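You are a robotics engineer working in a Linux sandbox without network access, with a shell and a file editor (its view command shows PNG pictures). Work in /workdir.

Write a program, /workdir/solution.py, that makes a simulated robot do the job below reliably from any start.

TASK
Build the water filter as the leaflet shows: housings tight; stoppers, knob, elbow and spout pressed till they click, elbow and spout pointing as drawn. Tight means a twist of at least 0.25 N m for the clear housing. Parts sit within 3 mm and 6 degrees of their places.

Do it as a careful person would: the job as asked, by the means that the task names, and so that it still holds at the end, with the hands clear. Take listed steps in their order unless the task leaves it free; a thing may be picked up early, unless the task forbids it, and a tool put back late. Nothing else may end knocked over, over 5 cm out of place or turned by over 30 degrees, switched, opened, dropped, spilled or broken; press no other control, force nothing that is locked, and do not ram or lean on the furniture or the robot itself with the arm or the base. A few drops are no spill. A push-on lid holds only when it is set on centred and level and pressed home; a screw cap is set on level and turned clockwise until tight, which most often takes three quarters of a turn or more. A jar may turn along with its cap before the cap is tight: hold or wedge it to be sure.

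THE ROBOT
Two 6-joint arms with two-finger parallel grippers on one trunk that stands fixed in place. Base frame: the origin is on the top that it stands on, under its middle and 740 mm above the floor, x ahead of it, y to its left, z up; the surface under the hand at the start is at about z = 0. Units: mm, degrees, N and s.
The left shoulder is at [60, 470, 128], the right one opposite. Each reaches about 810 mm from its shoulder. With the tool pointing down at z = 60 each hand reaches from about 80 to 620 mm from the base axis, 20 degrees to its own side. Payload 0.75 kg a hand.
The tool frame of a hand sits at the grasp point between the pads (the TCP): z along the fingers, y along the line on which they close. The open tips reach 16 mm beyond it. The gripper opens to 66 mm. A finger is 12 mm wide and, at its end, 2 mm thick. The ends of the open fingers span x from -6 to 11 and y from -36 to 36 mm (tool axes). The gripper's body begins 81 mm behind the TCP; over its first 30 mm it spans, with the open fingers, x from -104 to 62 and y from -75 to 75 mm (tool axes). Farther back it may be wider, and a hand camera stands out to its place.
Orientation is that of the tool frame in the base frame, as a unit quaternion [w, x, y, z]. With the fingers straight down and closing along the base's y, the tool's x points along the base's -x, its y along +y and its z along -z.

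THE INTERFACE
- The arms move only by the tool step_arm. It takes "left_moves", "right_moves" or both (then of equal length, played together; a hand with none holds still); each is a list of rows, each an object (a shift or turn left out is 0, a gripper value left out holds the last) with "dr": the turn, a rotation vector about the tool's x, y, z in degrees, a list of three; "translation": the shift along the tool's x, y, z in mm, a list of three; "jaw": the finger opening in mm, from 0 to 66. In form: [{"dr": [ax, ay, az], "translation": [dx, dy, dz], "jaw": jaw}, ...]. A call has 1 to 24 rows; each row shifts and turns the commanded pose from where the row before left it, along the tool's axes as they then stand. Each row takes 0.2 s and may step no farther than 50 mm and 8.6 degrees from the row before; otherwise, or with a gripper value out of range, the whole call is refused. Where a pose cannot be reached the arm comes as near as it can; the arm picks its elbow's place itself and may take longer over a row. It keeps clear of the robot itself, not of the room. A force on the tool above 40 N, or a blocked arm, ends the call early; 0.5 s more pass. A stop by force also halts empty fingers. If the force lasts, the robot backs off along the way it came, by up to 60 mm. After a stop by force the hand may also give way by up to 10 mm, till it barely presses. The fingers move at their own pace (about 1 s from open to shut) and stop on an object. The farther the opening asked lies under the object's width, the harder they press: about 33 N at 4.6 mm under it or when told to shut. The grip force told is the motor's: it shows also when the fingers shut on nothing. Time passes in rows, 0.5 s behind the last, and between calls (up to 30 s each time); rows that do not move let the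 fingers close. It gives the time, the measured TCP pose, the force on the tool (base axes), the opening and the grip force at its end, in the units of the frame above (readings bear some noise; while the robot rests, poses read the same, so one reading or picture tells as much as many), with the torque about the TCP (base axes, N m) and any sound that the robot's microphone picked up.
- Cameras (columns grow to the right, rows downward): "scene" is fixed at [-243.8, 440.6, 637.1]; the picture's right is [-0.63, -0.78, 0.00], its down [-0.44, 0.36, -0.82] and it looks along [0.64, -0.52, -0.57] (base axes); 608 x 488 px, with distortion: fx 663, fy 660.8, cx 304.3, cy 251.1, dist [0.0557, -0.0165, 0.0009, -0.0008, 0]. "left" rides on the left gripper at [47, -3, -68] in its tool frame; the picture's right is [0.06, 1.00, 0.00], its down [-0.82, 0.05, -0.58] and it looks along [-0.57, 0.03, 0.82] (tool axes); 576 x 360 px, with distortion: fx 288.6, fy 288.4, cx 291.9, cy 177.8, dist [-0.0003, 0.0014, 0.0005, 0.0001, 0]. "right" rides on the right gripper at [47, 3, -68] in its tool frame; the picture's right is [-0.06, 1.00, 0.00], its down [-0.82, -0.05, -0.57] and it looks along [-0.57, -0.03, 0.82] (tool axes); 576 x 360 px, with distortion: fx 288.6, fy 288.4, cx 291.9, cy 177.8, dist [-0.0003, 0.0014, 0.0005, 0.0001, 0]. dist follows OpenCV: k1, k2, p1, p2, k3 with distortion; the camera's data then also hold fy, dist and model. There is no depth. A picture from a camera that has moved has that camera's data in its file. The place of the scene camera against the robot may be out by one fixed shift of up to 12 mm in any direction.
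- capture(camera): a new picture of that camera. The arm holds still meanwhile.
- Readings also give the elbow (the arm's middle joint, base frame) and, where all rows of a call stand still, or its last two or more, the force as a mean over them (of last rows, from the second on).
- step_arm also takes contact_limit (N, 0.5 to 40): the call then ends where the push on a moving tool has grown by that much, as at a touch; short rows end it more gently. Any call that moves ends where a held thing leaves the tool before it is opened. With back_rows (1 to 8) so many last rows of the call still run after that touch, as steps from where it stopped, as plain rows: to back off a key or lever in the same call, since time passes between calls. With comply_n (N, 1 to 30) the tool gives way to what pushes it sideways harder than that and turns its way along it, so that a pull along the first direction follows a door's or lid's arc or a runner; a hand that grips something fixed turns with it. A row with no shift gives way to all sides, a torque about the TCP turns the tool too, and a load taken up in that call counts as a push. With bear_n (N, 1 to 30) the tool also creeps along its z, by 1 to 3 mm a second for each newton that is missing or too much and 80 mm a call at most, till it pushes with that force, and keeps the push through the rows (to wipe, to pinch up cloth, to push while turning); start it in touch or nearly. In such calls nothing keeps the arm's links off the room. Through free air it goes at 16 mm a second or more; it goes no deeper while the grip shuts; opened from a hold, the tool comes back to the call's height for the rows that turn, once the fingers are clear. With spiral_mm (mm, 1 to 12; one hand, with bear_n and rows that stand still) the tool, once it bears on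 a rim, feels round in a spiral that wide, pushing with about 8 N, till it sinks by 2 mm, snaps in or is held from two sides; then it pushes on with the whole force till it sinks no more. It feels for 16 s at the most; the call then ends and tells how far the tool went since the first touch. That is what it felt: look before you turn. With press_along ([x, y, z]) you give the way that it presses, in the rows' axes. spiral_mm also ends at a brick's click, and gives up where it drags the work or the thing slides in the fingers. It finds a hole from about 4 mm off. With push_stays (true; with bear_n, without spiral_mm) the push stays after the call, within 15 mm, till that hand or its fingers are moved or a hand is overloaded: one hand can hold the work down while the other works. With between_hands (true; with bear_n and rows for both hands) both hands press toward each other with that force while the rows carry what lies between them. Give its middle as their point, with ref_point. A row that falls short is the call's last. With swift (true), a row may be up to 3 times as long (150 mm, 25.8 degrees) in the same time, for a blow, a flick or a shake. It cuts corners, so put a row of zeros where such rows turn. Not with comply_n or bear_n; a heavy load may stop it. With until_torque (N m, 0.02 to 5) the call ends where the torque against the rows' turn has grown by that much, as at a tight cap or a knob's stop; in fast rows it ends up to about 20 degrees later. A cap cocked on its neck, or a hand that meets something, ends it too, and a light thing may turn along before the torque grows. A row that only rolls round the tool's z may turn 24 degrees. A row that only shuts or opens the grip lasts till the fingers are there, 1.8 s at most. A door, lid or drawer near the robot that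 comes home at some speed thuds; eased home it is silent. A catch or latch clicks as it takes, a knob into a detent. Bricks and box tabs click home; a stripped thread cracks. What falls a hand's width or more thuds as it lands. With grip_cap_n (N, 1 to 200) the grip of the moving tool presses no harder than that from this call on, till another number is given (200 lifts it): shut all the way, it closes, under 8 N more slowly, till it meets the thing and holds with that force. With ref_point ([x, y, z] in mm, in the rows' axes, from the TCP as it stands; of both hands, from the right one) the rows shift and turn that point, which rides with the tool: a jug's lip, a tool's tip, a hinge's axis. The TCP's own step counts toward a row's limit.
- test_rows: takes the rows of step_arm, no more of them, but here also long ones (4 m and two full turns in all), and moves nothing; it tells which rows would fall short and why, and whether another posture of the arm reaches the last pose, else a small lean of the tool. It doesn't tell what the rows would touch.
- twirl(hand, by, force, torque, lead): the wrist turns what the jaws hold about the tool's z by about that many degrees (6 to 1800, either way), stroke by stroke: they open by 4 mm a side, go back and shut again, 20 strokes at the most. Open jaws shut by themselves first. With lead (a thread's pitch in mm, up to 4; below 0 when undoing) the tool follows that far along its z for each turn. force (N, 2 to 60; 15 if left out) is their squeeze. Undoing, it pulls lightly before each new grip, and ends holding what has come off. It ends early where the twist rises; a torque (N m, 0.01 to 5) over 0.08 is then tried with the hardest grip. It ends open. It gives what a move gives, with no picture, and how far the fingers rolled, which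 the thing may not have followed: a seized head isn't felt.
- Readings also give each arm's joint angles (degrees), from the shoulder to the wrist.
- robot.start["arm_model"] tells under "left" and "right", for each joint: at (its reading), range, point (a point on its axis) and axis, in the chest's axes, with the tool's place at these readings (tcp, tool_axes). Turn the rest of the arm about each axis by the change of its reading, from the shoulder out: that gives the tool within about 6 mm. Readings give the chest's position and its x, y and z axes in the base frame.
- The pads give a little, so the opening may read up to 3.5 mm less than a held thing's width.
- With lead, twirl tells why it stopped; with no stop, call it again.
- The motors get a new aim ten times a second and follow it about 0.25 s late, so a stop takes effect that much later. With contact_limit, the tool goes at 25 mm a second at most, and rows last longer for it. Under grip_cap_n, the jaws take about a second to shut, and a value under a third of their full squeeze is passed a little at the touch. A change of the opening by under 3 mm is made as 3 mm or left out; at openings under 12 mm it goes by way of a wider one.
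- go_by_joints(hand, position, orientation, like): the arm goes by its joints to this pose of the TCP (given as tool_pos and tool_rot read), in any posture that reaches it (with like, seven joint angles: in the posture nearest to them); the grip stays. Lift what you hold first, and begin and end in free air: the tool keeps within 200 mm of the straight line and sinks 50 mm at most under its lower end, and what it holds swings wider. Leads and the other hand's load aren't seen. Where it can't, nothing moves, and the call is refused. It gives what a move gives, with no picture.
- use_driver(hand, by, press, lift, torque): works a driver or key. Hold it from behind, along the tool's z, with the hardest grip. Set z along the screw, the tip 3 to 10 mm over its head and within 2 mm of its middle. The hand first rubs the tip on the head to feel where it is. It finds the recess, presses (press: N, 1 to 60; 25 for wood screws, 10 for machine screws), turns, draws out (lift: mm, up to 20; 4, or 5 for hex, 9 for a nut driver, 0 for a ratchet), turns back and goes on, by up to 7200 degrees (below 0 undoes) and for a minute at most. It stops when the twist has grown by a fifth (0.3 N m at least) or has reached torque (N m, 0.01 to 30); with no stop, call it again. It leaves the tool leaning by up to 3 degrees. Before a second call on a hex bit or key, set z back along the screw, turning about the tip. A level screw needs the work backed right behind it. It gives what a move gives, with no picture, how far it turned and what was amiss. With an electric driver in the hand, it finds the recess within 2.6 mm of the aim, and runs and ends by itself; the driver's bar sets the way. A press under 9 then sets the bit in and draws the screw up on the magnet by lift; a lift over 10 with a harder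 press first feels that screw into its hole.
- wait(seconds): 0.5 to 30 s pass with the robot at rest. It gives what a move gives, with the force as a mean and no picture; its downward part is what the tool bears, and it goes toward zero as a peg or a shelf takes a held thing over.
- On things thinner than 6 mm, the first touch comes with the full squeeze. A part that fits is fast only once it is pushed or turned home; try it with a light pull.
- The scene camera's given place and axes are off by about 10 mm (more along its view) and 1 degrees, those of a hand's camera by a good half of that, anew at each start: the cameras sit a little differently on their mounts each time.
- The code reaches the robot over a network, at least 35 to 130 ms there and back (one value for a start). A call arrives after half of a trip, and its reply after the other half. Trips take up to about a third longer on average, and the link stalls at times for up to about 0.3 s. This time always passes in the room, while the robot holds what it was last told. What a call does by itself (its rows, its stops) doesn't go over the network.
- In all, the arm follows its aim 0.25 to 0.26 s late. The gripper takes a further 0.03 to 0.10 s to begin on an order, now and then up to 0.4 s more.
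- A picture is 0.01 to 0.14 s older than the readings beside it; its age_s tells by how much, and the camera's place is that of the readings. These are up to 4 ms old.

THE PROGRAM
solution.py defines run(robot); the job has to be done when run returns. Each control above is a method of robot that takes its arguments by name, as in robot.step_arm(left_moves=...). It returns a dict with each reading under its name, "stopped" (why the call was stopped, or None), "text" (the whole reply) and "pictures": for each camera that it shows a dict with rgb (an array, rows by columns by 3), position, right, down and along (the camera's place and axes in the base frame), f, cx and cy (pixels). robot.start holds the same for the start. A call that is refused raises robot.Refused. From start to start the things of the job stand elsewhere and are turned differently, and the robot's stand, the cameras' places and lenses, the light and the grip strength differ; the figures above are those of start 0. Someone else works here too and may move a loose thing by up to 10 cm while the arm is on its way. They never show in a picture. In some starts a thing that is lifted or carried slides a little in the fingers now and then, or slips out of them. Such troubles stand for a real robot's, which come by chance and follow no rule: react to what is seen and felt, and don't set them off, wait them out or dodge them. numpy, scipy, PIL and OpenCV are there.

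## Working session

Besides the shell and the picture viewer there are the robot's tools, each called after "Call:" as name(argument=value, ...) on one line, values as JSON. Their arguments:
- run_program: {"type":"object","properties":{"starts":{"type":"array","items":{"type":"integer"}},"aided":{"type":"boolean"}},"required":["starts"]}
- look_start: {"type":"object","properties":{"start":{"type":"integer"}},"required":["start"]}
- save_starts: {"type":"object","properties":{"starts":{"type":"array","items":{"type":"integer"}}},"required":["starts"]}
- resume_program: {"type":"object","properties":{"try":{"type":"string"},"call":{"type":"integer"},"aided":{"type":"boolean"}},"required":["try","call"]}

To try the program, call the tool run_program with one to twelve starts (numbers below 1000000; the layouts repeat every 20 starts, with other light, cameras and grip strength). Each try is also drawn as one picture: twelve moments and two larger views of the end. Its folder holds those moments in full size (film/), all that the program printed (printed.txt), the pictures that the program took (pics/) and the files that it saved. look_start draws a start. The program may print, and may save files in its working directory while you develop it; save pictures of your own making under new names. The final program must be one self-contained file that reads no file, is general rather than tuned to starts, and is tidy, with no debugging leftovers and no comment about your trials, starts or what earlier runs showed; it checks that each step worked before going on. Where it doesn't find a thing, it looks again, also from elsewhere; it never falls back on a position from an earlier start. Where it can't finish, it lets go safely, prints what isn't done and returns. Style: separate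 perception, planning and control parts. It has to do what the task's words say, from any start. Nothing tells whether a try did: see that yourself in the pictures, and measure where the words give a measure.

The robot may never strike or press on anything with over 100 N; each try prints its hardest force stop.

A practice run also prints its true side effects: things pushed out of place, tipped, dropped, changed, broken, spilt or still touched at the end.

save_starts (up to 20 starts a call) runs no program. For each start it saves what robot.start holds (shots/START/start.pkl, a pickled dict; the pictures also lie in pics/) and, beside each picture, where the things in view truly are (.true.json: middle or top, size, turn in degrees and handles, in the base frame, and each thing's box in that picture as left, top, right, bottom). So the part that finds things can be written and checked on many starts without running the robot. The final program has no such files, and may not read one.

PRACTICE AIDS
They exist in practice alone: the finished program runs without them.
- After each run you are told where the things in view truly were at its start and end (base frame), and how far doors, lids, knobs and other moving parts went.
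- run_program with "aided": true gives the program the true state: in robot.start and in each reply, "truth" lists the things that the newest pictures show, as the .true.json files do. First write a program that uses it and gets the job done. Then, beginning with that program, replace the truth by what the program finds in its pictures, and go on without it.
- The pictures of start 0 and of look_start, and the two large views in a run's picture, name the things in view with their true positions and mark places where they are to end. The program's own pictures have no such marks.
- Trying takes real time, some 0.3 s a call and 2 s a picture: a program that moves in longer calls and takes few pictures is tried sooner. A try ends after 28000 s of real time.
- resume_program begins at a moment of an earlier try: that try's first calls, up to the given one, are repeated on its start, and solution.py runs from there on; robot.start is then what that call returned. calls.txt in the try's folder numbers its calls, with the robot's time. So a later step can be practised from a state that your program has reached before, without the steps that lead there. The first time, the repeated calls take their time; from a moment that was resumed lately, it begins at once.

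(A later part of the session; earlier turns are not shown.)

```bash
cd /workdir && cat src/m_scout.py src/g_finder.py
```

```text
# =============================================================================
# Control, part two: looking round the table.
# =============================================================================

TABLE_MIDDLE = np.array([330.0, -80.0, 30.0])
BASE_LOOKS = [(310, 40, 0, 60), (300, 20, 20, -80), (300, 10, -20, 120), (300, 10, 0, -140), (300, 50, 10, -20)]
TRAY_LOOKS = [(340, 0, 20, 100), (340, 0, -20, -100), (330, 30, 0, 0)]
CONTENTS = {LEFT_TRAY: [*CARTRIDGES, RING, STOPPER], RIGHT_TRAY: [HOUSING, CATCHER, KNOB, SPOUT, ELBOW]}
SMALL_PARTS = [STOPPER, ELBOW]
SEARCH_DISTANCE, SEARCH_RADIUS = 330.0, 200.0


def regions_round(point):
    """Middles of regions that cover the table, from this point outward."""
    middles = grid_of((130, 330, 530), range(-620, 621, 248), [20])
    return [np.r_[point[:2], 20.0], *middles[np.argsort(length(middles - point))]]


class Survey:
    """The first look round: it finds the base, the trays and the parts, and calibrates the arms on them."""

    def __init__(self, rig):
        self.rig, self.world = rig, rig.world
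        self.calibration = Calibration(rig.models)
        self.views = []

    def run(self):
        for side, kind, sense in (("left", LEFT_TRAY, 1), ("right", RIGHT_TRAY, -1)):
            self._circle(side, BASE, TABLE_MIDDLE, BASE_LOOKS)
            first = len(self.views)
            tray = self._circle(side, kind, TABLE_MIDDLE + (35, 320 * sense, 0), TRAY_LOOKS)
            for part in CONTENTS[kind]:
                self._gather(part, self.views[first:], tray.middle, 210)
        for tray in self.world.all(*TRAYS):
            self._complete(tray)
        self._sight_all()
        for tray in self.world.all(*TRAYS):
            self._orient(tray)
        self.world.mark_explored()

    def _orient(self, tray):
        """A tray looks much the same turned round. The parts on its racks tell which way it stands."""
        def miss(pose):
            return min(length(apply(pose, racks) - thing.pose[:3, 3]).min() for kind, (owner, racks) in RACKS.items()
                       if owner is tray.kind for thing in self.world.all(kind))

        tray.pose = min(tray.pose, tray.pose @ turn(z=180), key=miss)

    def _complete(self, tray):
        """Looks farther and farther from a tray for the parts that were not seen on it."""
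        for centre in regions_round(tray.middle + 60 * unit(TABLE_MIDDLE - tray.middle)):
            missing = [kind for kind in CONTENTS[tray.kind] if len(self.world.all(kind)) < PARTS.count(kind)]
            if not missing:
                return
            views = self.rig.views_of(centre, SEARCH_DISTANCE)
            self.views += views
            for kind in missing:
                self._gather(kind, views, centre, SEARCH_RADIUS)
        raise Failure(f"a {missing[0].name} is not on the table")

    def _look(self, side, target, wish):
        view = self.rig.look_at(side, target, wish)
        self.views.append(view)
        if self.calibration.finger_sightings(view.model) < 5:
            self._sight_fingers(view)
        return view

    def _circle(self, side, kind, region, wishes):
        """Finds the base or a tray from high up, then looks at it from all sides."""
        known = self.world.all(kind)
        for number, offset in enumerate([(0, 0, 0), (0, 130, 0), (0, -130, 0), (-100, 0, 0), (80, 0, 0)]):
            target = (known[0].middle if known else region) + offset
            view = self._look(side, target, (450, 15, 0, 40 * number))
            fits = Finder(self.world, kind, [view], *known).find(
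                target, 220, doubt=functools.partial(self.calibration.camera_doubt, view))
            if fits and self.calibration.finger_sightings(view.model):
                break
        else:
            raise Failure(f"the {kind.name} or the {side} hand's fingers are not in sight")
        thing = known[0] if known else self._enter(kind, self.world.at_rest(kind, fits[0].pose))
        self.calibration.add_sighting(view, thing, fits[0], 0.2)
        self._solve()
        for wish in wishes:
            view = self._look(side, thing.middle + 20 * UP, wish)
            for other in self.world.all(BASE, kind):
                self._sight(view, other, wide=True)
                self._solve()
        return thing

    def _enter(self, kind, pose):
        """Adds a thing. Those that stand on a floor tell the calibration what is level."""
        rest = self.world.at_rest(kind, pose)
        thing = self.world.add(kind, pose)
        if is_upright(rest) and is_upright(pose) and abs(rest[2, 3] - pose[2, 3]) < 9:
            self.calibration.add_thing(thing, rest, spread_of(kind, rest, 50, 1.0 if kind in TRAYS else 0.3, 0.03, 15))
        else:
            self.calibration.add_thing(thing, pose, spread_of(kind, pose, 10, 5, 4, 6))
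        return thing

    def _gather(self, kind, views, centre, radius):
        """Finds as many parts of this kind as are still missing."""
        missing = PARTS.count(kind) - len(self.world.all(kind))
        finder = Finder(self.world, kind, views)
        for fit in finder.find(centre, radius, missing, LIKELY if kind in SMALL_PARTS else FOUND) if missing else []:
            thing = self._enter(kind, fit.pose)
            thing.sure = kind not in SMALL_PARTS or (quality(kind, fit) > SURE and is_upright(fit.pose))
            for view in views:
                self._sight(view, thing)
            self._solve()

    def _sight_fingers(self, view):
        fit = FingerFitter(view).find(self.calibration.doubt(view, None))
        if fit:
            self.calibration.add_sighting(view, None, fit)
            self._solve()

    def _sight(self, view, thing, wide=False):
        fitter = Fitter([view], thing.kind.solids, self.world.blockers(thing))
        if wide:
            fit = fitter.fit(thing.pose, 2 * self.calibration.doubt(view, thing))
        else:
            fit = fitter.fit(thing.pose, spread_of(thing.kind, thing.pose, 1.5, 1.0, 0.7, 2), 0)
        if fit.score > FOUND * thing.kind.clarity and fit.count >= (20 if thing.kind.pinches else 80):
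            self.calibration.add_sighting(view, thing, fit, 0.15 if thing.kind in (*TRAYS, HOUSING, ELBOW) else 1.0)

    def _sight_all(self):
        """Measures everything anew, now that it is known what hides what."""
        self.calibration.forget_things()
        for view in self.views:
            for thing in self.calibration.homes:
                if thing.sure and length(thing.middle - view.pose[:3, 3]) < 560:
                    self._sight(view, thing)
        self._solve()

    def _solve(self):
        self.calibration.solve()
        for view in self.views:
            view.refresh()


class Scout:
    """Looks for things that have been moved or have fallen."""

    def __init__(self, rig):
        self.rig, self.world = rig, rig.world

    def examine(self, thing, seats=()):
        """Takes a close look at where a thing should be, and tells whether it is there.

        For a thing that should be in a seat, the base is measured in the same pictures.
        """
        base, size = self.world.base, length(thing.kind.bounds.high - thing.kind.bounds.low)
        views = self.rig.views_of(thing.middle, 140 + 0.5 * size)
        fits = Finder(self.world, thing.kind, views, thing).find(thing.middle, 30, hints=[thing.pose, *seats])
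        thing.sure = bool(fits)
        if fits:
            self.world.move(thing, fits[0].pose)
        for seat in seats:
            fit = track_socket(Fitter(views, BASE.solids, self.world.blockers(base)), base.pose, seat)
            base.sure = quality(BASE, fit) > FOUND
            if base.sure:
                self.world.move(base, fit.pose)
        return thing.sure

    def search(self, thing):
        """Finds a lost thing: first near its last place, twice, as it may still be on the move, then all over."""
        last, regions = thing.pose, regions_round(thing.middle)
        for centre in regions[:1] + regions:
            views = self.rig.views_of(centre, SEARCH_DISTANCE)
            self._review(views, thing)
            finder = Finder(self.world, thing.kind, views, thing)
            for fit in finder.find(centre, SEARCH_RADIUS, 2, LIKELY, [last, *self.world.seats(thing.kind)]):
                self.world.move(thing, fit.pose)
                if self.examine(thing):
                    return
            self.world.move(thing, last)
        raise GiveUp(f"the {thing.kind.name} is lost")

    def _review(self, views, sought):
        """Follows up the other things in these views that have been pushed aside."""
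        for thing in self.world.loose(BASE, *TRAYS, *PARTS):
            finder = Finder(self.world, thing.kind, views, thing)
            fit = finder.fitter.fit(thing.pose, spread_of(thing.kind, thing.pose, 0.5, 0.3, 0.2, 0.3), 0)
            if thing is not sought and fit.count > 50 and quality(thing.kind, fit) < LIKELY:
                for fit in finder.find(thing.middle, 110, hints=[thing.pose]):
                    self.world.move(thing, fit.pose)
                    thing.sure = thing.kind not in SMALL_PARTS


# =============================================================================
# Perception, part three: finding things whose places are not known.
# =============================================================================

LIKELY, FOUND, SURE = 0.5, 0.66, 0.85
MISLEADING = {SPOUT: (5, 6, 6, 6), CATCHER: (9, 0.5, 0.5, 1)}


class Finder:
    """Searches some views for things of one kind. The thing that is sought, if known, hides nothing."""

    def __init__(self, world, kind, views, sought=None):
        self.world, self.kind, self.views, self.sought = world, kind, views, sought
        self.fitter = Fitter(views, kind.solids, world.blockers(sought))

    def find(self, centre, radius, count=1, least=FOUND, hints=(), doubt=None):
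        """The best fits near a point or a hinted pose. Doubt tells for a pose how far the cameras may be off."""
        fits = [self.settled(self._polished(track(self.fitter, self.kind, hint, 2.0))) for hint in hints]
        for view in self.views:
            for guess in self._guesses(view, centre, radius, count + 2):
                if not any(quality(self.kind, fit) > FOUND and apart(self.kind, guess, fit.pose) < 4 for fit in fits):
                    fit = self._try(guess, view, doubt(guess) if doubt else 0.0)
                    fits.append(self.settled(fit) if quality(self.kind, fit) > LIKELY and not doubt else fit)
        chosen = []
        for fit in sorted(fits, key=self._rank, reverse=True):
            middles = np.array([Thing(self.kind, other.pose).middle for other in [fit] + chosen])
            if self.merit(fit) > least and (length(middles[1:] - middles[0]) > 17).all():
                chosen.append(fit)
        return chosen[:count]

    def merit(self, fit):
        """The fit's score, less where it has few edges, the wrong colour or no room; none for a known thing."""
        known = [thing for thing in self.world.all(self.kind) if thing is not self.sought]
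        if any(apart(self.kind, fit.pose, thing.pose) < 7 for thing in known):
            return 0.0
        colour = colour_match(self.fitter, self.kind, fit.pose)
        return quality(self.kind, fit) * min(1.0, 0.4 + colour) - 0.05 * max(0.0, self._overlap(fit.pose) - 3)

    def _rank(self, fit):
        """Of fits with about the same merit, the upright one and the one that explains more edges come first."""
        return self.merit(fit) + 0.06 * is_upright(fit.pose) + 0.3 * np.log(1 + fit.score * fit.count)

    def settled(self, fit):
        """The fit with the thing resting flat, if the pictures bear that out about as well."""
        level = self.world.at_rest(self.kind, fit.pose)
        flat = self.fitter.fit(level, spread_of(self.kind, level, 1.5, 0.1, 0.1, 4), 1)
        return flat if flat.score > fit.score - 0.05 and apart(self.kind, flat.pose, fit.pose) < 4 else fit

    def _overlap(self, pose):
        """How deep a part would lie in the table or in other things. In a seat, only its like are in the way."""
        if not self.kind.pinches:
            return 0.0
        points = apply(pose, self.kind.skin)
        seated = any(apart(self.kind, pose, seat) < 14 for seat in self.world.seats(self.kind))
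        others = self.world.all(self.kind) if seated else self.world.all(TRUNK, BASE, *TRAYS, *PARTS)
        heights = points[:, 2] - np.minimum(self.world.floor(points), TRAY_TOP)
        return -np.min([heights] + [distance_to(thing.kind.solids, apply(inverse(thing.pose), points))
                                    for thing in others if thing is not self.sought])

    def _try(self, guess, view, doubt):
        sight = guess[:3, :3].T @ unit(Thing(self.kind, guess).middle - view.pose[:3, 3])
        covariance = spread_of(self.kind, guess, 2.5, 1.0, self._yaw_step / 2, self._yaw_step / 2) + doubt
        covariance[:3, :3] += 36 * np.outer(sight, sight)
        return self._polished(self.fitter.fit(guess, covariance, 2))

    def _polished(self, fit):
        """The spout's gleams and the catcher's slots make wrong poses fit. They are tried again while that helps."""
        while self.kind in MISLEADING and quality(self.kind, fit) > 0.8 * LIKELY:
            again = self.fitter.fit(fit.pose, spread_of(self.kind, fit.pose, *MISLEADING[self.kind]))
            if quality(self.kind, again) < quality(self.kind, fit) + 0.04:
                break
            fit = again
        return fit

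    @property
    def _yaw_step(self):
        return min(20.0, 1300 / length(self.kind.bounds.high - self.kind.bounds.low))

    def _guesses(self, view, centre, radius, count):
        """The resting poses whose outlines agree best with the edges of one view."""
        steps = np.arange(-radius, radius, 3.5 if self.kind.pinches else 6.0)
        spots = grid_of(steps, steps, [0])
        spots = spots[length(spots) < radius] + (*centre[:2], 0)
        if self.kind.pinches:
            spots[:, 2] = self.world.floor(spots)
        unclaimed, found = self._unclaimed(view), []
        masks = {colour: view.colours[colour] * unclaimed for colour in self.kind.marks}
        for rest in self.kind.rests + self.kind.perches:
            rest = shift(*Thing(self.kind, rest).middle * (-1, -1, 0)) @ rest
            sweep = self.kind.symmetry or (1 if abs(rest[2, 2]) > 0.99 else 360)
            yaws = np.linspace(0, sweep, int(np.ceil(sweep / self._yaw_step)), endpoint=False)
            entries = [entry for yaw in yaws for entry in self._best_spots(view, masks, turn(z=yaw) @ rest, spots)]
            best = []
            for agreement, pose in sorted(entries, key=lambda entry: -entry[0])[:40]:
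                if len(best) < count and all(apart(self.kind, pose, other) > 9 for _, other in best):
                    best.append((agreement, pose))
            found += best
        least = 0.55 * max((agreement for agreement, _ in found), default=0.0)
        return [pose for agreement, pose in found if agreement > least]

    def _unclaimed(self, view):
        """Where a part could show in the view: near edges, and not on the parts that are known."""
        mask = view.free.astype(np.float32)
        if self.kind.pinches:
            width = 7 if self.kind is SPOUT else 45
            mask *= cv2.dilate(length(view.edge_field(2.0, False)), np.ones((width, width))) > 0.2
            for thing in self.fitter.blockers:
                corners = apply(inverse(view.pose) @ thing.pose, thing.kind.skin)
                if thing.kind not in (BASE, SPOUT) and corners[:, 2].min() > 20:
                    cv2.fillConvexPoly(mask, cv2.convexHull(view.project(corners).astype(np.int32)), 0)
        return mask

    def _best_spots(self, view, masks, attitude, spots):
        """For each patch of spots, the agreement and pose at the best one that shows the right colour."""
        for colour, marks in self.kind.marks.items():
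            if len(spots):
                shown = sample(masks[colour], view.pixels(spots[:, None] + apply(attitude, marks)))
                spots = spots[shown.mean(1) > 0.45]
        size = 70 if self.kind.pinches else 120
        patches = np.round(spots[:, 0] / size) + 100 * np.round(spots[:, 1] / size)
        found = []
        for patch in np.unique(patches):
            here = spots[patches == patch]
            in_camera = inverse(view.pose) @ shift(*here.mean(0)) @ attitude
            bearing = unit(apply(attitude, inverse(in_camera)[:3, 3]) @ attitude[:3, :3])
            contour = Contour(view, *sparse_outline(self.kind, tuple(np.round(5 * bearing))), in_camera)
            moves = np.pad((here - here.mean(0)) @ attitude[:3, :3], ((0, 0), (0, 3)))
            agreement = contour.match(moves, 2.0 if self.kind.pinches else 4.0, False) / len(contour.pixels)
            found.append((agreement.max(), shift(*here[agreement.argmax()]) @ attitude))
        return found


def quality(kind, fit):
    """About 1 for a right fit, and less the fewer edges bear it out."""
    return fit.score * fit.count / (fit.count + 12) / kind.clarity


def colour_match(fitter, kind, pose):
    """How well the pictures show each of the thing's colours where it should be, from 0 to 1."""
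    return min(fitter.colour_share(name, apply(pose, marks)) for name, marks in kind.marks.items())


def nearest_twin(kind, pose, other):
    """Of the poses that look the same as this one, the one that is turned least from the other."""
    between = inverse(pose) @ other
    angle = heading((between[0, 0] + between[1, 1], between[1, 0] - between[0, 1]))
    return pose @ turn(z=round(angle / kind.symmetry) * kind.symmetry if kind.symmetry else angle)


def apart(kind, pose, other):
    """How far a thing's surface lies apart in two poses."""
    return length(apply(nearest_twin(kind, pose, other), kind.skin) - apply(other, kind.skin)).mean()


def track(fitter, kind, pose, reach=1.0):
    """The fit of a part that should be close to a pose."""
    spreads = [(1.0, 0.5, 0.5, 2.0), reach * np.array([2.5, 1.5, 3.0, 6.0])]
    return fitter.fit_nearest(pose, [spread_of(kind, pose, *spread) for spread in spreads])


def track_socket(fitter, pose, seat):
    """The fit of a level thing that should be close to a pose, above all near the seat. Few edges don't turn it."""
    yaw = 2.5 if sum(len(contour.pixels) for contour in fitter.contours(pose, 3.0)) > 75 else 0.25
    spreads = [(0.7, 0.7, 0.4, 0.1, 0.1, 0.08 * yaw), (2.5, 2.5, 0.5, 0.1, 0.1, 0.3 * yaw), (7, 7, 0.5, 0.1, 0.1, yaw)]
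    return fitter.fit_nearest(pose, [spread_about(shift(*seat[:3, 3]), pose, spread) for spread in spreads])


def track_in_hand(view, roll):
    """The fit of the held part, which may have slid down or swung between the pads, or rolled by about this much."""
    thing, in_hand = view.load
    pose, pads = view.tool @ in_hand, view.tool @ shift(PAD_MIDDLE, 0, 8)
    firm = spread_about(pads, pose, [0.7, 0.3, 0.7, 0.5, 0.7, 0.5]) + np.diag([0, 0, 0, 0, 0, roll ** 2])
    slid = firm + spread_of(thing.kind, pose, 0, 6, 0, 0)
    swung = [slid + spread_about(pads, pose, [2.5, 0.3, 2.5, swing / 5, swing, swing / 5]) for swing in (7, 25)]
    fitter = Fitter([view], thing.kind.solids, in_hand=True)
    fits = [fitter.fit_nearest(pose, [firm, slid, *swung])]
    if quality(thing.kind, fits[0]) < 0.75:
        for guess in [pads @ turn(y=swing) @ inverse(pads) @ pose for swing in (-60, -40, -20, 20, 40, 60)]:
            fit = fitter.fit(guess, spread_about(pads, guess, [4, 0.3, 4, 2, 8, 2]), 2)
            if quality(thing.kind, fit) > 0.95 and fit.count > 80 and colour_match(fitter, thing.kind, fit.pose) > 0.5:
                fits.append(fit)
    return max(fits, key=lambda fit: quality(thing.kind, fit))


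def track_roll(fitter, kind, pose):
    """The fit of a part that should be at a pose, but may have rolled about its own axis."""
    guesses = [pose @ turn(z=roll) for roll in (0, -5, 5, -11, 11, -18, 18)]
    fits = [fitter.fit(guess, np.diag(np.square([0.8, 0.8, 2, 0.8, 0.8, 4])), 1) for guess in guesses]
    return max(fits, key=lambda fit: quality(kind, fit) + 0.03 * (fit is fits[0]))


def is_upright(pose):
    return pose[2, 2] > 0.997


@functools.cache
def sparse_outline(kind, bearing):
    """A few points of the outline that a kind of thing shows from afar in this direction."""
    eye = Thing(kind, np.eye(4)).middle + 350 * unit(bearing)
    return outline_of(kind.solids, eye, 2 + length(kind.bounds.high - kind.bounds.low) / 30)


def spread_of(kind, pose, sideways, upward, tilt, yaw):
    """The covariance of a pose that may be off by so much about the thing's middle."""
    return spread_about(shift(*Thing(kind, pose).middle), pose, [sideways, sideways, upward, tilt, tilt, yaw])
```

View /workdir/runs/062_start308/film.png

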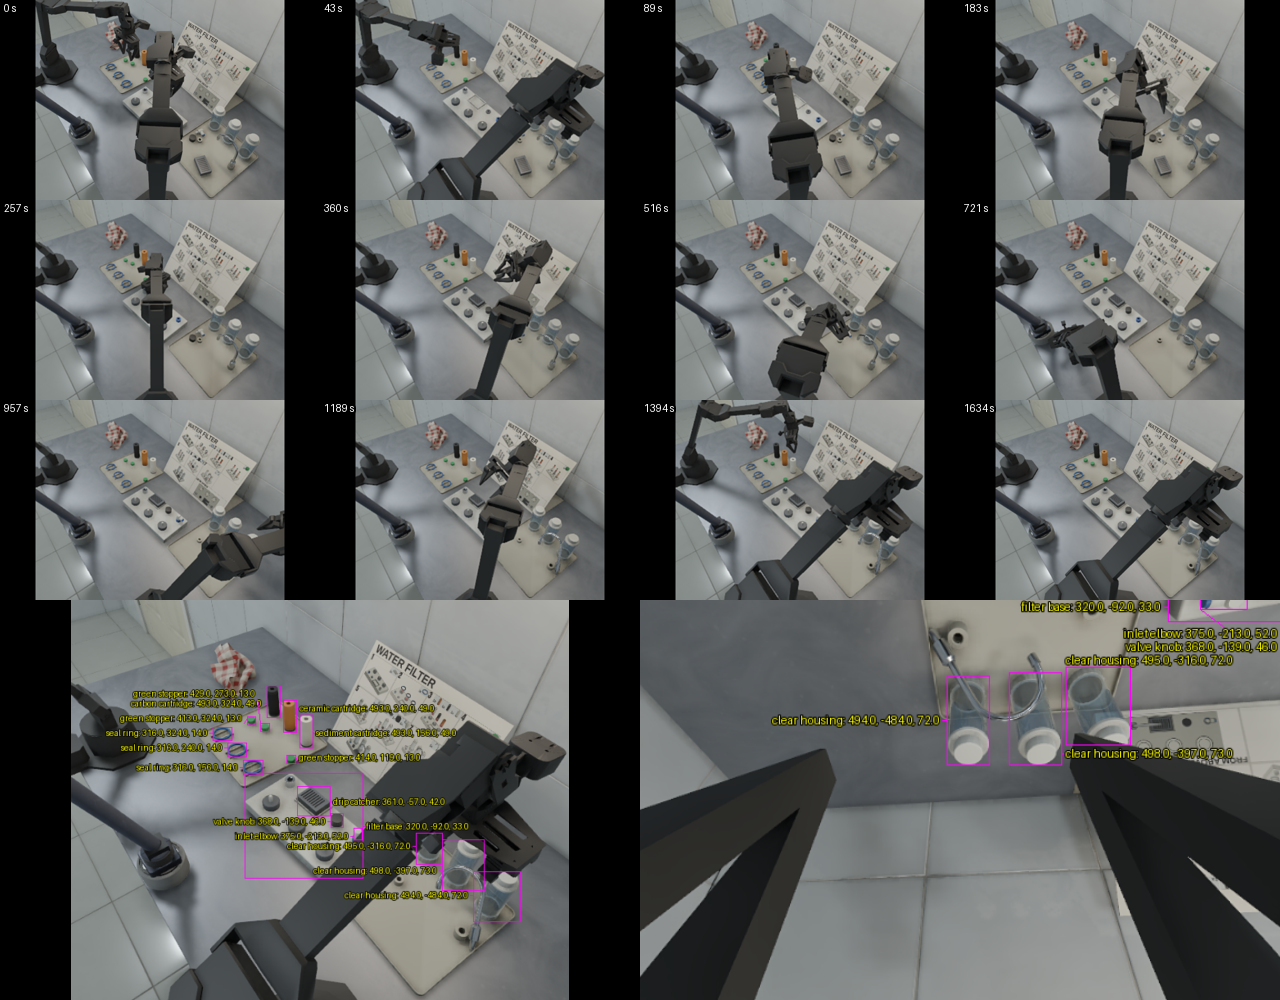

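```bash
cd /workdir && awk -F'[][]' '$2>=50 && $2<=135' runs/062_start301/log.txt | cut -c1-200 | head -70
```

```text
[52]   track v20 q0.18 n292 [-7.1 -0.3  1.5] [-1.5  1.5 -8.9]
[52] FAILURE Lost('the drip catcher is not where it was') ['_bring', 'take', '_grip']
[52] SEARCH drip catcher [ 265.3 -471.6   14.1] y-170 t0 TRUE [ 348. -431.   14.] y-170.0 t0
[59]   find v23 r200.0 drip catcher ['1.13  [ 356.3 -431.2   14.1] y-170 t0']
[67]   find v26 r30 drip catcher ['1.06  [ 356.4 -431.    14.3] y-170 t0']
[67] EXAMINE True drip catcher [ 356.4 -431.    14.3] y-170 t0 TRUE [ 348. -431.   14.] y-170.0 t0
[74]   find v29 r30 base ['1.00  [ 273.2 -111.6   33.5] y-26 t0']
[74] EXAMINE True base [ 273.2 -111.6   33.5] y-26 t0 TRUE [ 269. -112.   33.] y153.0 t0
[74] MOVE drip catcher [ 356.4 -431.    14.3] y-170 t0 right w46 lean20 cost17.2 -> [120. 145.   0.] d0.0,0.0 195s
[78]   track v30 q1.31 n354 [0.2 0.1 0.4] [ 0.2 -0.3  0.2]
[83]   grip jaw 44.9 29.3 off [0.1 0.  1. ] TRUE [ 349. -431.   14.] y-170.0 t0
[84] FAILURE NoWay('there is no free path for the arm') ['_bring', 'put', '_dropping', 'route']
[97]   bear 7.0 [ 354.  -431.1    4.4] f [0.9 0.2 9.9]
[97]   lower ok [0.1 0.5 0.1] f [0.9 0.2 9.9]
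[107]   find v33 r30 base ['0.96  [ 273.  -111.5   33.5] y-26 t0']
[107] EXAMINE True base [ 273.  -111.5   33.5] y-26 t0 TRUE [ 269. -112.   33.] y153.0 t0
[117]   find v36 r30 drip catcher ['1.06  [ 354.5 -430.6   14.2] y-169 t0']
[117] EXAMINE True drip catcher [ 354.5 -430.6   14.2] y-169 t0 TRUE [ 347. -431.   14.] y-170.0 t0
[117] MOVE drip catcher [ 354.5 -430.6   14.2] y-169 t0 right w46 lean30 cost17.5 -> [120. 145.   0.] d0.0,0.0 293s
[122]   track v37 q1.35 n334 [ 0.4 -0.3  0.6] [ 0.1 -0.2  0.2]
[127]   grip jaw 44.9 29.3 off [-0.5 -0.1 -0. ] TRUE [ 347. -431.   14.] y-169.0 t0
[128] FAILURE NoWay('there is no free path for the arm') ['_bring', 'put', '_dropping', 'travel', 'route']
```

```bash
cd /workdir && cat src/i_planner.py src/l_rig.py
```

```text
# =============================================================================
# Planning, part two: free paths, and how to take a part and where to put it.
# =============================================================================

JOINTS_LOW = np.array([-110.0, -75.0, 21.0, -125.0, 10.0, -171.0])
JOINTS_HIGH = np.array([110.0, 68.0, 165.0, 125.0, 123.5, 171.0])
HAND_DOWN = turn(y=180)
PAD_MIDDLE, PAD_HALF = 2.5, 4.7
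SIGHT_ANGLE = 27.0
APPROACH = 30.0
HOVER = 14.0
PATH_MARGIN = 20.0
MOVE_COST = 6.0
OUT_OF_QUESTION = 1e6


class Failure(Exception):
    """A step did not work; the text says why."""


class NoWay(Failure):
    """The arms cannot get there."""


class Lost(Failure):
    """A thing is not where it was thought to be."""

    def __init__(self, thing):
        super().__init__(f"the {thing.kind.name} is not where it was")
        self.thing = thing


class GiveUp(Exception):
    """The job cannot be finished; the text says why."""


def reachable(joints, slack=0.0):
    """Whether the joints are within their ranges, with wrist and fingers well away from the waist's axis."""
    _, shoulder, elbow, roll, bend, _ = np.radians(np.moveaxis(joints, -1, 0))
    forearm = shoulder + elbow
    wrist_out = 300 * (np.sin(shoulder + 0.2) + np.sin(forearm))
    fingers_out = wrist_out + 200 * (np.sin(forearm) * np.cos(bend) + np.cos(forearm) * np.sin(bend) * np.cos(roll))
    in_range = ((joints > JOINTS_LOW - slack) & (joints < JOINTS_HIGH + slack)).all(-1)
    return in_range & (np.minimum(wrist_out - 90, fingers_out - 120) > -5 * slack)


class Router:
    """Finds a path of straight pieces in joint space that keeps an arm and its load clear."""

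    def __init__(self, world, model, hand, skip=None):
        self.world, self.model, self.hand, self.skip = world, model, hand, skip

    def route(self, start, goal):
        ends = self._gaps(np.array([start, goal]))
        random = np.random.default_rng(0)
        paths = [[start, *first, *second[::-1], goal] for first in self._exits(start) for second in self._exits(goal)]
        paths.sort(key=lambda path: self._lengths(path).sum() + 30 * len(path))
        for path in paths[:200]:
            middle = (path[0] + path[-1]) / 2 + random.normal(size=6) * (10, 10, 15, 15, 15, 30) - (0, 35, 0, 0, 0, 0)
            if reachable(middle):
                paths.append(path[:len(path) // 2] + [middle] + path[len(path) // 2:])
        best, best_ease = None, 0.35
        for path in paths:
            ease = self._ease(path, ends)
            if ease >= 1:
                return path[1:]
            if ease > best_ease + 0.05:
                best, best_ease = path[1:], ease
        if best is None:
            raise NoWay("there is no free path for the arm")
        return best

    def _gaps(self, joints):
        return arm_gaps(self.world, self.model, joints, self.hand, self.skip)

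    def _exits(self, joints):
        """Ways out of a posture: straight up or back along the fingers, then up by the shoulder."""
        tool = self.model.tool(joints)
        poses = [shift(z=rise) @ tool for rise in (30, 70, 130)] + [tool @ shift(z=-70)]
        firsts = [[]] + [[row] for row in self.model.joints_for(np.array(poses))
                         if reachable(row) and np.abs(row - joints).max() < 70]
        exits = list(firsts)
        for first in firsts:
            raised = [(first or [joints])[0] - (0, angle, 0, 0, 0, 0) for angle in (10, 22, 40)]
            exits += [first + [row] for row in raised if reachable(row)]
        return exits

    @staticmethod
    def _lengths(path):
        """Roughly how far the hand's edges travel on each piece."""
        return length(np.diff(path, axis=0) * (9, 7, 6, 3, 4, 1.8))

    def _ease(self, path, ends):
        """The least ratio of free space to wanted space; near its ends a path may be as tight as they are."""
        way = np.r_[0, np.cumsum(self._lengths(path) + 1e-6)]
        stops = np.linspace(0, way[-1], 3 + int(way[-1] / 14))
        joints = np.column_stack([np.interp(stops, way, column) for column in np.transpose(path)])
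        wanted = np.minimum(ends[0] - 1 + 0.08 * stops, ends[1] - 1 + 0.08 * (way[-1] - stops))
        wanted = np.minimum(wanted, PATH_MARGIN)
        return (1 + (self._gaps(joints) - wanted) / np.maximum(wanted, 3.0)).min()


def vantage(world, model, hand, points, wish, skip=None):
    """Joint angles from which the hand's camera has a free sight of some points, as near to a wish as can be.

    The wish is the distance, the lean of the sight line away from the shoulder and sideways, and the spin about it.
    """
    target, spins = points.mean(0), np.arange(-160, 161, 20)
    frame = shift(*target) @ turn(z=heading(target - model.root[:3, 3]))
    places = grid_of(wish[0] * np.array([0.8, 1.0, 1.2, 1.45]), range(-30, 66, 10), range(-40, 41, 10))
    eyes = np.array([frame @ turn(y=-outward) @ turn(x=sideways) @ HAND_DOWN @ shift(z=-distance)
                     for distance, outward, sideways in places])
    hidden = np.array([behind(world.still_arms, eye[:3, 3], points).mean() for eye in eyes])
    misses = np.hypot(length((places - wish[:3]) / (0.2 * wish[0], 10, 10))[:, None], (spins - wish[3]) / 50)
    eyes = (eyes[:, None] @ np.array([turn(z=spin) for spin in spins])).reshape(-1, 4, 4)
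    eyes = eyes[np.argsort(misses + 14 * hidden[:, None], axis=None)]
    joints = model.joints_for(eyes @ turn(y=SIGHT_ANGLE) @ shift(*-model.mount[:3, 3]))
    for eye, row in zip(eyes[reachable(joints, -2.0)], joints[reachable(joints, -2.0)]):
        if (row[1] > -45 and row[2] > 32 and model.links(row)[4][2, 3] < 620
                and not behind(world.all(*CARTRIDGES, HOUSING), eye[:3, 3], target - 45 * eye[None, :3, 2]).any()
                and arm_gaps(world, model, row, hand, skip) > 22):
            return row
    raise NoWay(f"the {model.side} hand's camera cannot get a sight of the place")


class Hold:
    """One grasp: the pose of the tool in the frame of the part, and how far back the hand is free of the part."""

    def __init__(self, kind, pinch, yaw, lean):
        sin, cos = abs(np.sin(np.radians(lean))), np.cos(np.radians(lean))
        self.pinch, self.lean = pinch, lean
        pads = pinch.frame @ shift(z=pinch.tip + (FINGER_TIP - pinch.depth) * cos + PAD_HALF * sin) @ turn(z=yaw)
        lowest_edge = 0.0 if pinch.grips else 0.8 * PAD_HALF * np.sign(lean)
        self.tool = pads @ turn(y=-lean) @ HAND_DOWN @ shift(-PAD_MIDDLE - lowest_edge, 0, -pinch.depth)
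        backs = np.arange(0.0, 130.0, 5.0)
        tools = np.array([self.tool @ shift(z=-back) for back in backs])
        balls = np.array([carried(tools, hand_balls(jaw)) for jaw in (0.0, pinch.opening)])
        shut, opened = (distance_to(kind.solids, balls[..., :3]) - balls[..., 3]).min(-1)
        self.retreat = max(APPROACH, backs[shut < 8].max(initial=0.0) + 5)
        self.is_clear = opened.min() > 2.0


@functools.cache
def holds_of(kind, *pinches):
    """All grasps in which the hand, coming in along its fingers, keeps clear of the part itself."""
    holds = [Hold(kind, pinch, yaw, lean)
             for pinch in pinches or kind.pinches for yaw in pinch.yaws for lean in pinch.leans]
    return [hold for hold in holds if hold.is_clear]


@functools.cache
def pokes_of(kind):
    """The ways to press with the fingertips: shut on a part's top, or astride the spout's tube on its collar."""
    yaws = range(0, kind.symmetry or 1, 20)
    if kind is SPOUT:
        return holds_of(kind, Pinch(14, 46, FINGER_TIP, yaws=yaws, leans=range(-60, 61, 10), play=3.5, grips=False))
    top = kind.skin[:, 2].max()
    return holds_of(kind, Pinch(0, top + 4, FINGER_TIP, yaws=yaws, leans=range(-30, 31, 10), play=0.0, grips=False))


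class Place:
    """A pose for a part. Its sockets are the things that it must fit into there, and how deep is its depth."""

    def __init__(self, pose, sockets=(), cost=0.0, depth=0.0, is_rack=False):
        self.pose, self.sockets, self.cost, self.depth, self.is_rack = pose, sockets, cost, depth, is_rack


class Move:
    """One arm takes a thing with one hold and puts it down: the part's poses at both ends."""

    def __init__(self, thing, side, hold, source, start, place, end, cost):
        self.thing, self.side, self.hold, self.cost = thing, side, hold, cost
        self.source, self.start, self.place, self.end = source, start, place, end


class Planner:
    """Chooses arm and grasp, and puts in stops on the way where one grasp will not do."""

    def __init__(self, world, models):
        self.world, self.models = world, models
        self.shunned = collections.Counter()

    def shun(self, move):
        """Makes the grasp of a move that has failed dearer, so that another one is tried."""
        self.shunned[move.thing, move.side, move.hold] += 3.0

    def stance_costs(self, model, thing, tools, pinch, retreat, depth):
        """The cost of taking or leaving a part at each tool pose, with the ways in and out."""
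        ways = [tools @ shift(z=-back) for back in np.linspace(0, retreat, 4)]
        ways += [shift(z=rise) @ tools for rise in np.linspace(0, depth + HOVER, 3 + int(depth / 30))[1:]]
        joints = model.joints_for(np.stack(ways, 1))
        costs = np.full(len(tools), OUT_OF_QUESTION)
        steady = (np.abs(joints - joints[:, :1]) < 50).all((1, 2))
        usable = np.flatnonzero(reachable(joints).all(1) & steady & (tools[:, 2, 2] < 0.1))
        opened, shut = hand_balls(pinch.opening), hand_balls(pinch.width)
        for hand in (opened, shut):
            if len(usable):
                usable = usable[self.world.gaps(carried(tools[usable], hand), thing).min(1) > 0.0]
        if not len(usable):
            return costs
        joints = joints[usable]
        gaps = np.min([arm_gaps(self.world, model, joints[:, :4], opened, thing, False).min(1),
                       arm_gaps(self.world, model, joints[:, 4:], shut, thing, False).min(1),
                       arm_gaps(self.world, model, joints[:, 0], PALM_BALLS, thing)], axis=0)
        lean = np.degrees(np.arccos(np.clip(-tools[usable, 2, 2], -1, 1)))
        room = np.minimum(joints - JOINTS_LOW, JOINTS_HIGH - joints).min(1)
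        near_limits = np.exp(-room / (4, 4, 9, 4, 4, 4)) @ (1, 0.6, 2, 1, 0.6, 0.6)
        strain = (lean / 45) ** 2 + (joints[:, 0, 3] / 80) ** 2 + near_limits
        costs[usable] = np.where(gaps > 0.0, strain + 8 * np.exp(-gaps / 2) + 0.5 * np.exp(-gaps / 12), OUT_OF_QUESTION)
        return costs

    def _table(self, thing, holds, place, lift):
        """For each arm and hold: the least cost at this place, and the twin pose of the part that has it."""
        place.depth = self.world.depth_of(thing, place.pose)
        poses = shift(z=lift + self.world.sunk(thing.kind, place.pose)) @ place.pose @ thing.kind.twins
        costs = np.empty((len(self.models), len(holds), len(poses)))
        for pinch, retreat in {(hold.pinch, hold.retreat) for hold in holds}:
            rows = [k for k, hold in enumerate(holds) if (hold.pinch, hold.retreat) == (pinch, retreat)]
            tools = np.array([poses @ holds[k].tool for k in rows]).reshape(-1, 4, 4)
            for number, model in enumerate(self.models):
                found = self.stance_costs(model, thing, tools, pinch, retreat, place.depth)
                costs[number, rows] = found.reshape(len(rows), -1) + pinch.cost
        dislikes = [[self.shunned[thing, model.side, hold] for hold in holds] for model in self.models]
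        return (costs.min(2) + dislikes).ravel(), costs.argmin(2).ravel()

    def next_move(self, things, seat):
        """The first move of the cheapest way to bring one of these like things to the seat.

        Those that have fallen on the base go first, as they may lie in the way.
        """
        fallen = [thing for thing in things if self.world.floor(thing.middle) == DECK]
        moves = [self._first_move(thing, seat, []) for thing in fallen or things]
        best = min(moves, key=lambda move: move.cost)
        if best.cost > 2 * MOVE_COST:
            best = self._first_move(best.thing, seat, self._stops(best.thing, seat.pose[:3, 3]))
        return best if best.cost < OUT_OF_QUESTION else self._make_room(best.thing, seat)

    def _make_room(self, thing, seat):
        """A move that takes another part out of the way of this one."""
        def nearness(kind, pose):
            return length(apply(pose, kind.skin) - thing.middle).min()

        others = [other for other in self.world.loose(*PARTS) if other is not thing]
        for other in sorted(others, key=lambda other: nearness(other.kind, other.pose))[:4]:
            pose, other.pose = other.pose, shift(z=2000)
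            helps = self._first_move(thing, seat, self._stops(thing, seat.pose[:3, 3])).cost < OUT_OF_QUESTION
            other.pose = pose
            stops = self._stops(other, other.middle) if helps else []
            for stop in sorted(stops, key=lambda stop: -length(Thing(other.kind, stop.pose).middle - thing.middle)):
                move = self._first_move(other, stop, [])
                if move.cost < OUT_OF_QUESTION and apart(other.kind, stop.pose, pose) > 20:
                    return move
        raise NoWay(f"no grasp brings the {thing.kind.name} to its seat")

    def best_stance(self, thing, holds, places, side=None):
        """The cheapest way for one arm, or either, to have a thing at one of the places with one of the holds."""
        moves = []
        for place in places:
            costs, twins = self._table(thing, holds, place, thing.kind.drop)
            for choice in np.flatnonzero(costs < OUT_OF_QUESTION):
                pose = place.pose @ thing.kind.twins[twins[choice]]
                moves.append(Move(thing, self.models[choice // len(holds)].side, holds[choice % len(holds)],
                                  place, pose, place, pose, costs[choice] + place.cost))
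        moves = [move for move in moves if side in (None, move.side)]
        if not moves:
            raise NoWay(f"the hand has no room at the {thing.kind.name}")
        return min(moves, key=lambda move: move.cost)

    def pressing_stance(self, thing):
        return self.best_stance(thing, pokes_of(thing.kind), [Place(thing.pose)])

    def steering_stance(self, thing):
        """A grasp that sets which way a part points. The spout's round stem would roll, so it is taken by its arch."""
        holds = holds_of(SPOUT, *ARCH_PINCHES) if thing.kind is SPOUT else holds_of(thing.kind)
        return self.best_stance(thing, holds, [Place(thing.pose)])

    def set_aside(self, thing, hold, side, pose):
        """A move that puts down a held thing at a safe place, if possible not where it has just failed."""
        stops = self._stops(thing, thing.middle)
        for stop in stops:
            stop.cost += 20.0 * (length((stop.pose - pose)[:2, 3]) < 15)
        return self.best_stance(thing, [hold], stops, side)

    def _first_move(self, thing, seat, stops):
        kind, holds = thing.kind, holds_of(thing.kind)
        places = [Place(level_twin(kind, thing.pose)), seat] + stops
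        takes = [self._table(thing, holds, place, 0.0) for place in places]
        puts = [self._table(thing, holds, place, kind.drop) for place in places] if kind.drop else takes
        take_costs = np.array([costs for costs, _ in takes])
        put_costs = np.array([MOVE_COST + place.cost + costs * (1.5 if place.sockets else 1)
                              for place, (costs, _) in zip(places, puts)])
        steps = take_costs[:, None] + put_costs
        totals, following = dijkstra(steps.min(2).T, indices=1, return_predecessors=True)
        there = following[0]
        choice = steps[0, there].argmin()
        return Move(thing, self.models[choice // len(holds)].side, holds[choice % len(holds)],
                    places[0], places[0].pose @ kind.twins[takes[0][1][choice]],
                    places[there], places[there].pose @ kind.twins[puts[there][1][choice]], totals[0])

    def _stops(self, thing, toward):
        """Places where the thing can be left in order to take it anew. One that stands on its head may stay so."""
        kind = thing.kind
        stops = self._racks(thing, RACKS, 0.0) + self._racks(thing, SPARE_RACKS, -3.0 if kind is SPOUT else 9.0)
        for rest in kind.rests[:2] + [rest for rest in kind.rests if max(rest[2, 2], thing.pose[2, 2]) < -0.9]:
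            upright = rest[2, 2] > 0.99
            if kind is SPOUT or (not upright and not kind.symmetry and thing.pose[2, 2] > 0.9):
                continue
            middle = Thing(kind, rest).middle * (1, 1, 0)
            size = length((apply(rest, kind.skin) - middle)[:, :2]).max()
            for spot in self._free_spots(thing, toward, size, 8 if upright else 3):
                stops += [Place(shift(*spot) @ turn(z=yaw) @ shift(*-middle) @ rest, cost=0.0 if upright else 1.0)
                          for yaw in range(0, (kind.symmetry or 1) if upright else 360, 30)]
        return stops

    def _racks(self, thing, table, cost):
        """The places on the racks of this table where the thing is clear of the other parts."""
        holder, racks = table.get(thing.kind, (None, []))
        skin, yaws = thing.kind.skin, range(0, thing.kind.symmetry or 1, 20)
        places = [Place(owner.pose @ shift(*rack) @ turn(z=yaw), [owner], cost, is_rack=True)
                  for owner in self.world.all(holder) for rack in racks for yaw in yaws]
        return [place for place in places
                if all(distance_to(other.kind.solids, apply(inverse(other.pose) @ place.pose, skin)).min() > 8
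                       for other in self.world.all(*PARTS) if other is not thing)]

    def _free_spots(self, thing, toward, size, count):
        """Spots of bare table or tray, well apart, first those that both arms reach best."""
        spots = grid_of(np.arange(120, 500, 15), np.arange(-560, 420, 15), [0])
        spots[:, 2] = self.world.floor(spots)
        spots = spots[spots[:, 2] < DECK]
        room = self.world.gaps(as_balls(spots + 6 * UP, size), thing, floor=False)
        reach = np.max([length((spots - model.root[:3, 3])[:, :2]) for model in self.models], axis=0)
        merit = reach + 0.1 * length(spots - toward) - 5 * room
        spots, chosen = spots[room > 10][np.argsort(merit[room > 10])], []
        while len(spots) and len(chosen) < count:
            chosen.append(spots[0])
            spots = spots[length(spots - spots[0]) > 480 / count]
        return chosen

    def screw_stroke(self, thing):
        """The arm, the hold and the tool poses of the longest clockwise stroke on an upright part."""
        pose = shift(*thing.pose[:3, 3])
        turns = np.array([pose @ turn(z=-angle) for angle in range(0, 360, 10)])
        best, best_merit = None, 0.0
        for model in self.models:
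            for hold in holds_of(thing.kind):
                costs = self.stance_costs(model, thing, turns @ hold.tool, hold.pinch, hold.retreat, 0.0)
                joints = model.joints_for(turns @ hold.tool)
                smooth = (costs < 5) & (np.roll(costs, -1) < 5) & (np.abs(np.roll(joints, -1, 0) - joints).max(1) < 30)
                for first in np.flatnonzero(smooth & ~np.roll(smooth, 1)):
                    steps = np.argmin(np.roll(smooth, -first))
                    merit = steps / (1 + abs(hold.lean) / 20) - 0.1 * costs[first]
                    if merit > best_merit:
                        best, best_merit = (model.side, hold, -10.0 * first, 10.0 * steps), merit
        if best is None:
            raise NoWay(f"no hand can turn the {thing.kind.name}")
        return best


def askew(thing, seat):
    """By what angle a part that isn't round points off the way of its seat."""
    return abs(wrap(heading(thing.pose[:3, 0]) - heading(seat[:3, 0]))) if thing.kind.symmetry else 0.0


def level_twin(kind, pose):
    """For a round part, the same pose with its y axis level."""
    if kind.symmetry or abs(pose[2, 2]) > 0.999:
        return pose
    across = unit(np.cross(UP, pose[:3, 2]))
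    return from_axes(np.cross(across, pose[:3, 2]), across, pose[:3, 2], pose[:3, 3])


PARKED = np.array([0.0, -25.0, 85.0, 0.0, 105.0, 0.0])


class Rig:
    """Both arms among the things on the table. One works while the other is parked."""

    def __init__(self, robot):
        self.arms = {side: Arm(robot, side) for side in ("left", "right")}
        self.models = [arm.model for arm in self.arms.values()]
        self.world = World()
        self.still = None

    def use(self, side):
        """Parks the other arm and gives this one."""
        for arm in self.arms.values():
            if arm.side != side and arm is not self.still:
                self.park(arm)
        return self.arms[side]

    @contextlib.contextmanager
    def holding_still(self, arm):
        """Lets the other arm move round this one, and parks it afterwards."""
        self.still, self.world.still_arms = arm, [arm_as_thing(arm.model, arm.joints)]
        for other in self.arms.values():
            other.work = arm.work
        try:
            yield
            self.use(arm.side)
        finally:
            self.still, self.world.still_arms = None, []

    def park(self, arm):
        if np.abs(arm.goal - PARKED).max() > 1:
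            self.travel(arm, PARKED)

    def travel(self, arm, joints):
        for stop in Router(self.world, arm.model, arm.balls, arm.held).route(arm.goal, joints):
            arm.follow([stop], 40.0)

    def approach(self, arm, tool, opening):
        """Brings the hand to a pose with its fingers this far apart; it travels with the narrower opening."""
        if opening < arm.jaw - 2:
            arm.set_jaw(opening)
        self.travel(arm, arm.joints_for(tool))
        if opening > arm.jaw + 1:
            arm.set_jaw(opening)

    def views_of(self, target, distance):
        """Pictures of one or more points from three sides, by the nearest empty hand that can see them."""
        empty = [arm for arm in self.arms.values() if not arm.held]
        for arm in sorted(empty, key=lambda arm: abs(length(target - arm.model.root[:3, 3]).mean() - 350)):
            views = []
            for wish in ((0, 20, 50), (30, 0, 0), (0, -20, -50)):
                with contextlib.suppress(NoWay):
                    views.append(self.look_at(arm.side, target, (distance, *wish)))
            if len(views) > 1:
                return views
        return []

    def look_at(self, side, target, wish):
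        arm = self.use(side)
        hand = np.vstack([arm.balls, hand_balls(JAW_OPEN)])
        with contextlib.suppress(Stopped):
            self.travel(arm, vantage(self.world, arm.model, hand, np.atleast_2d(target), wish, arm.held))
        if arm.jaw < JAW_OPEN - 4 and not arm.held:
            arm.set_jaw(JAW_OPEN)
        return arm.look()
```

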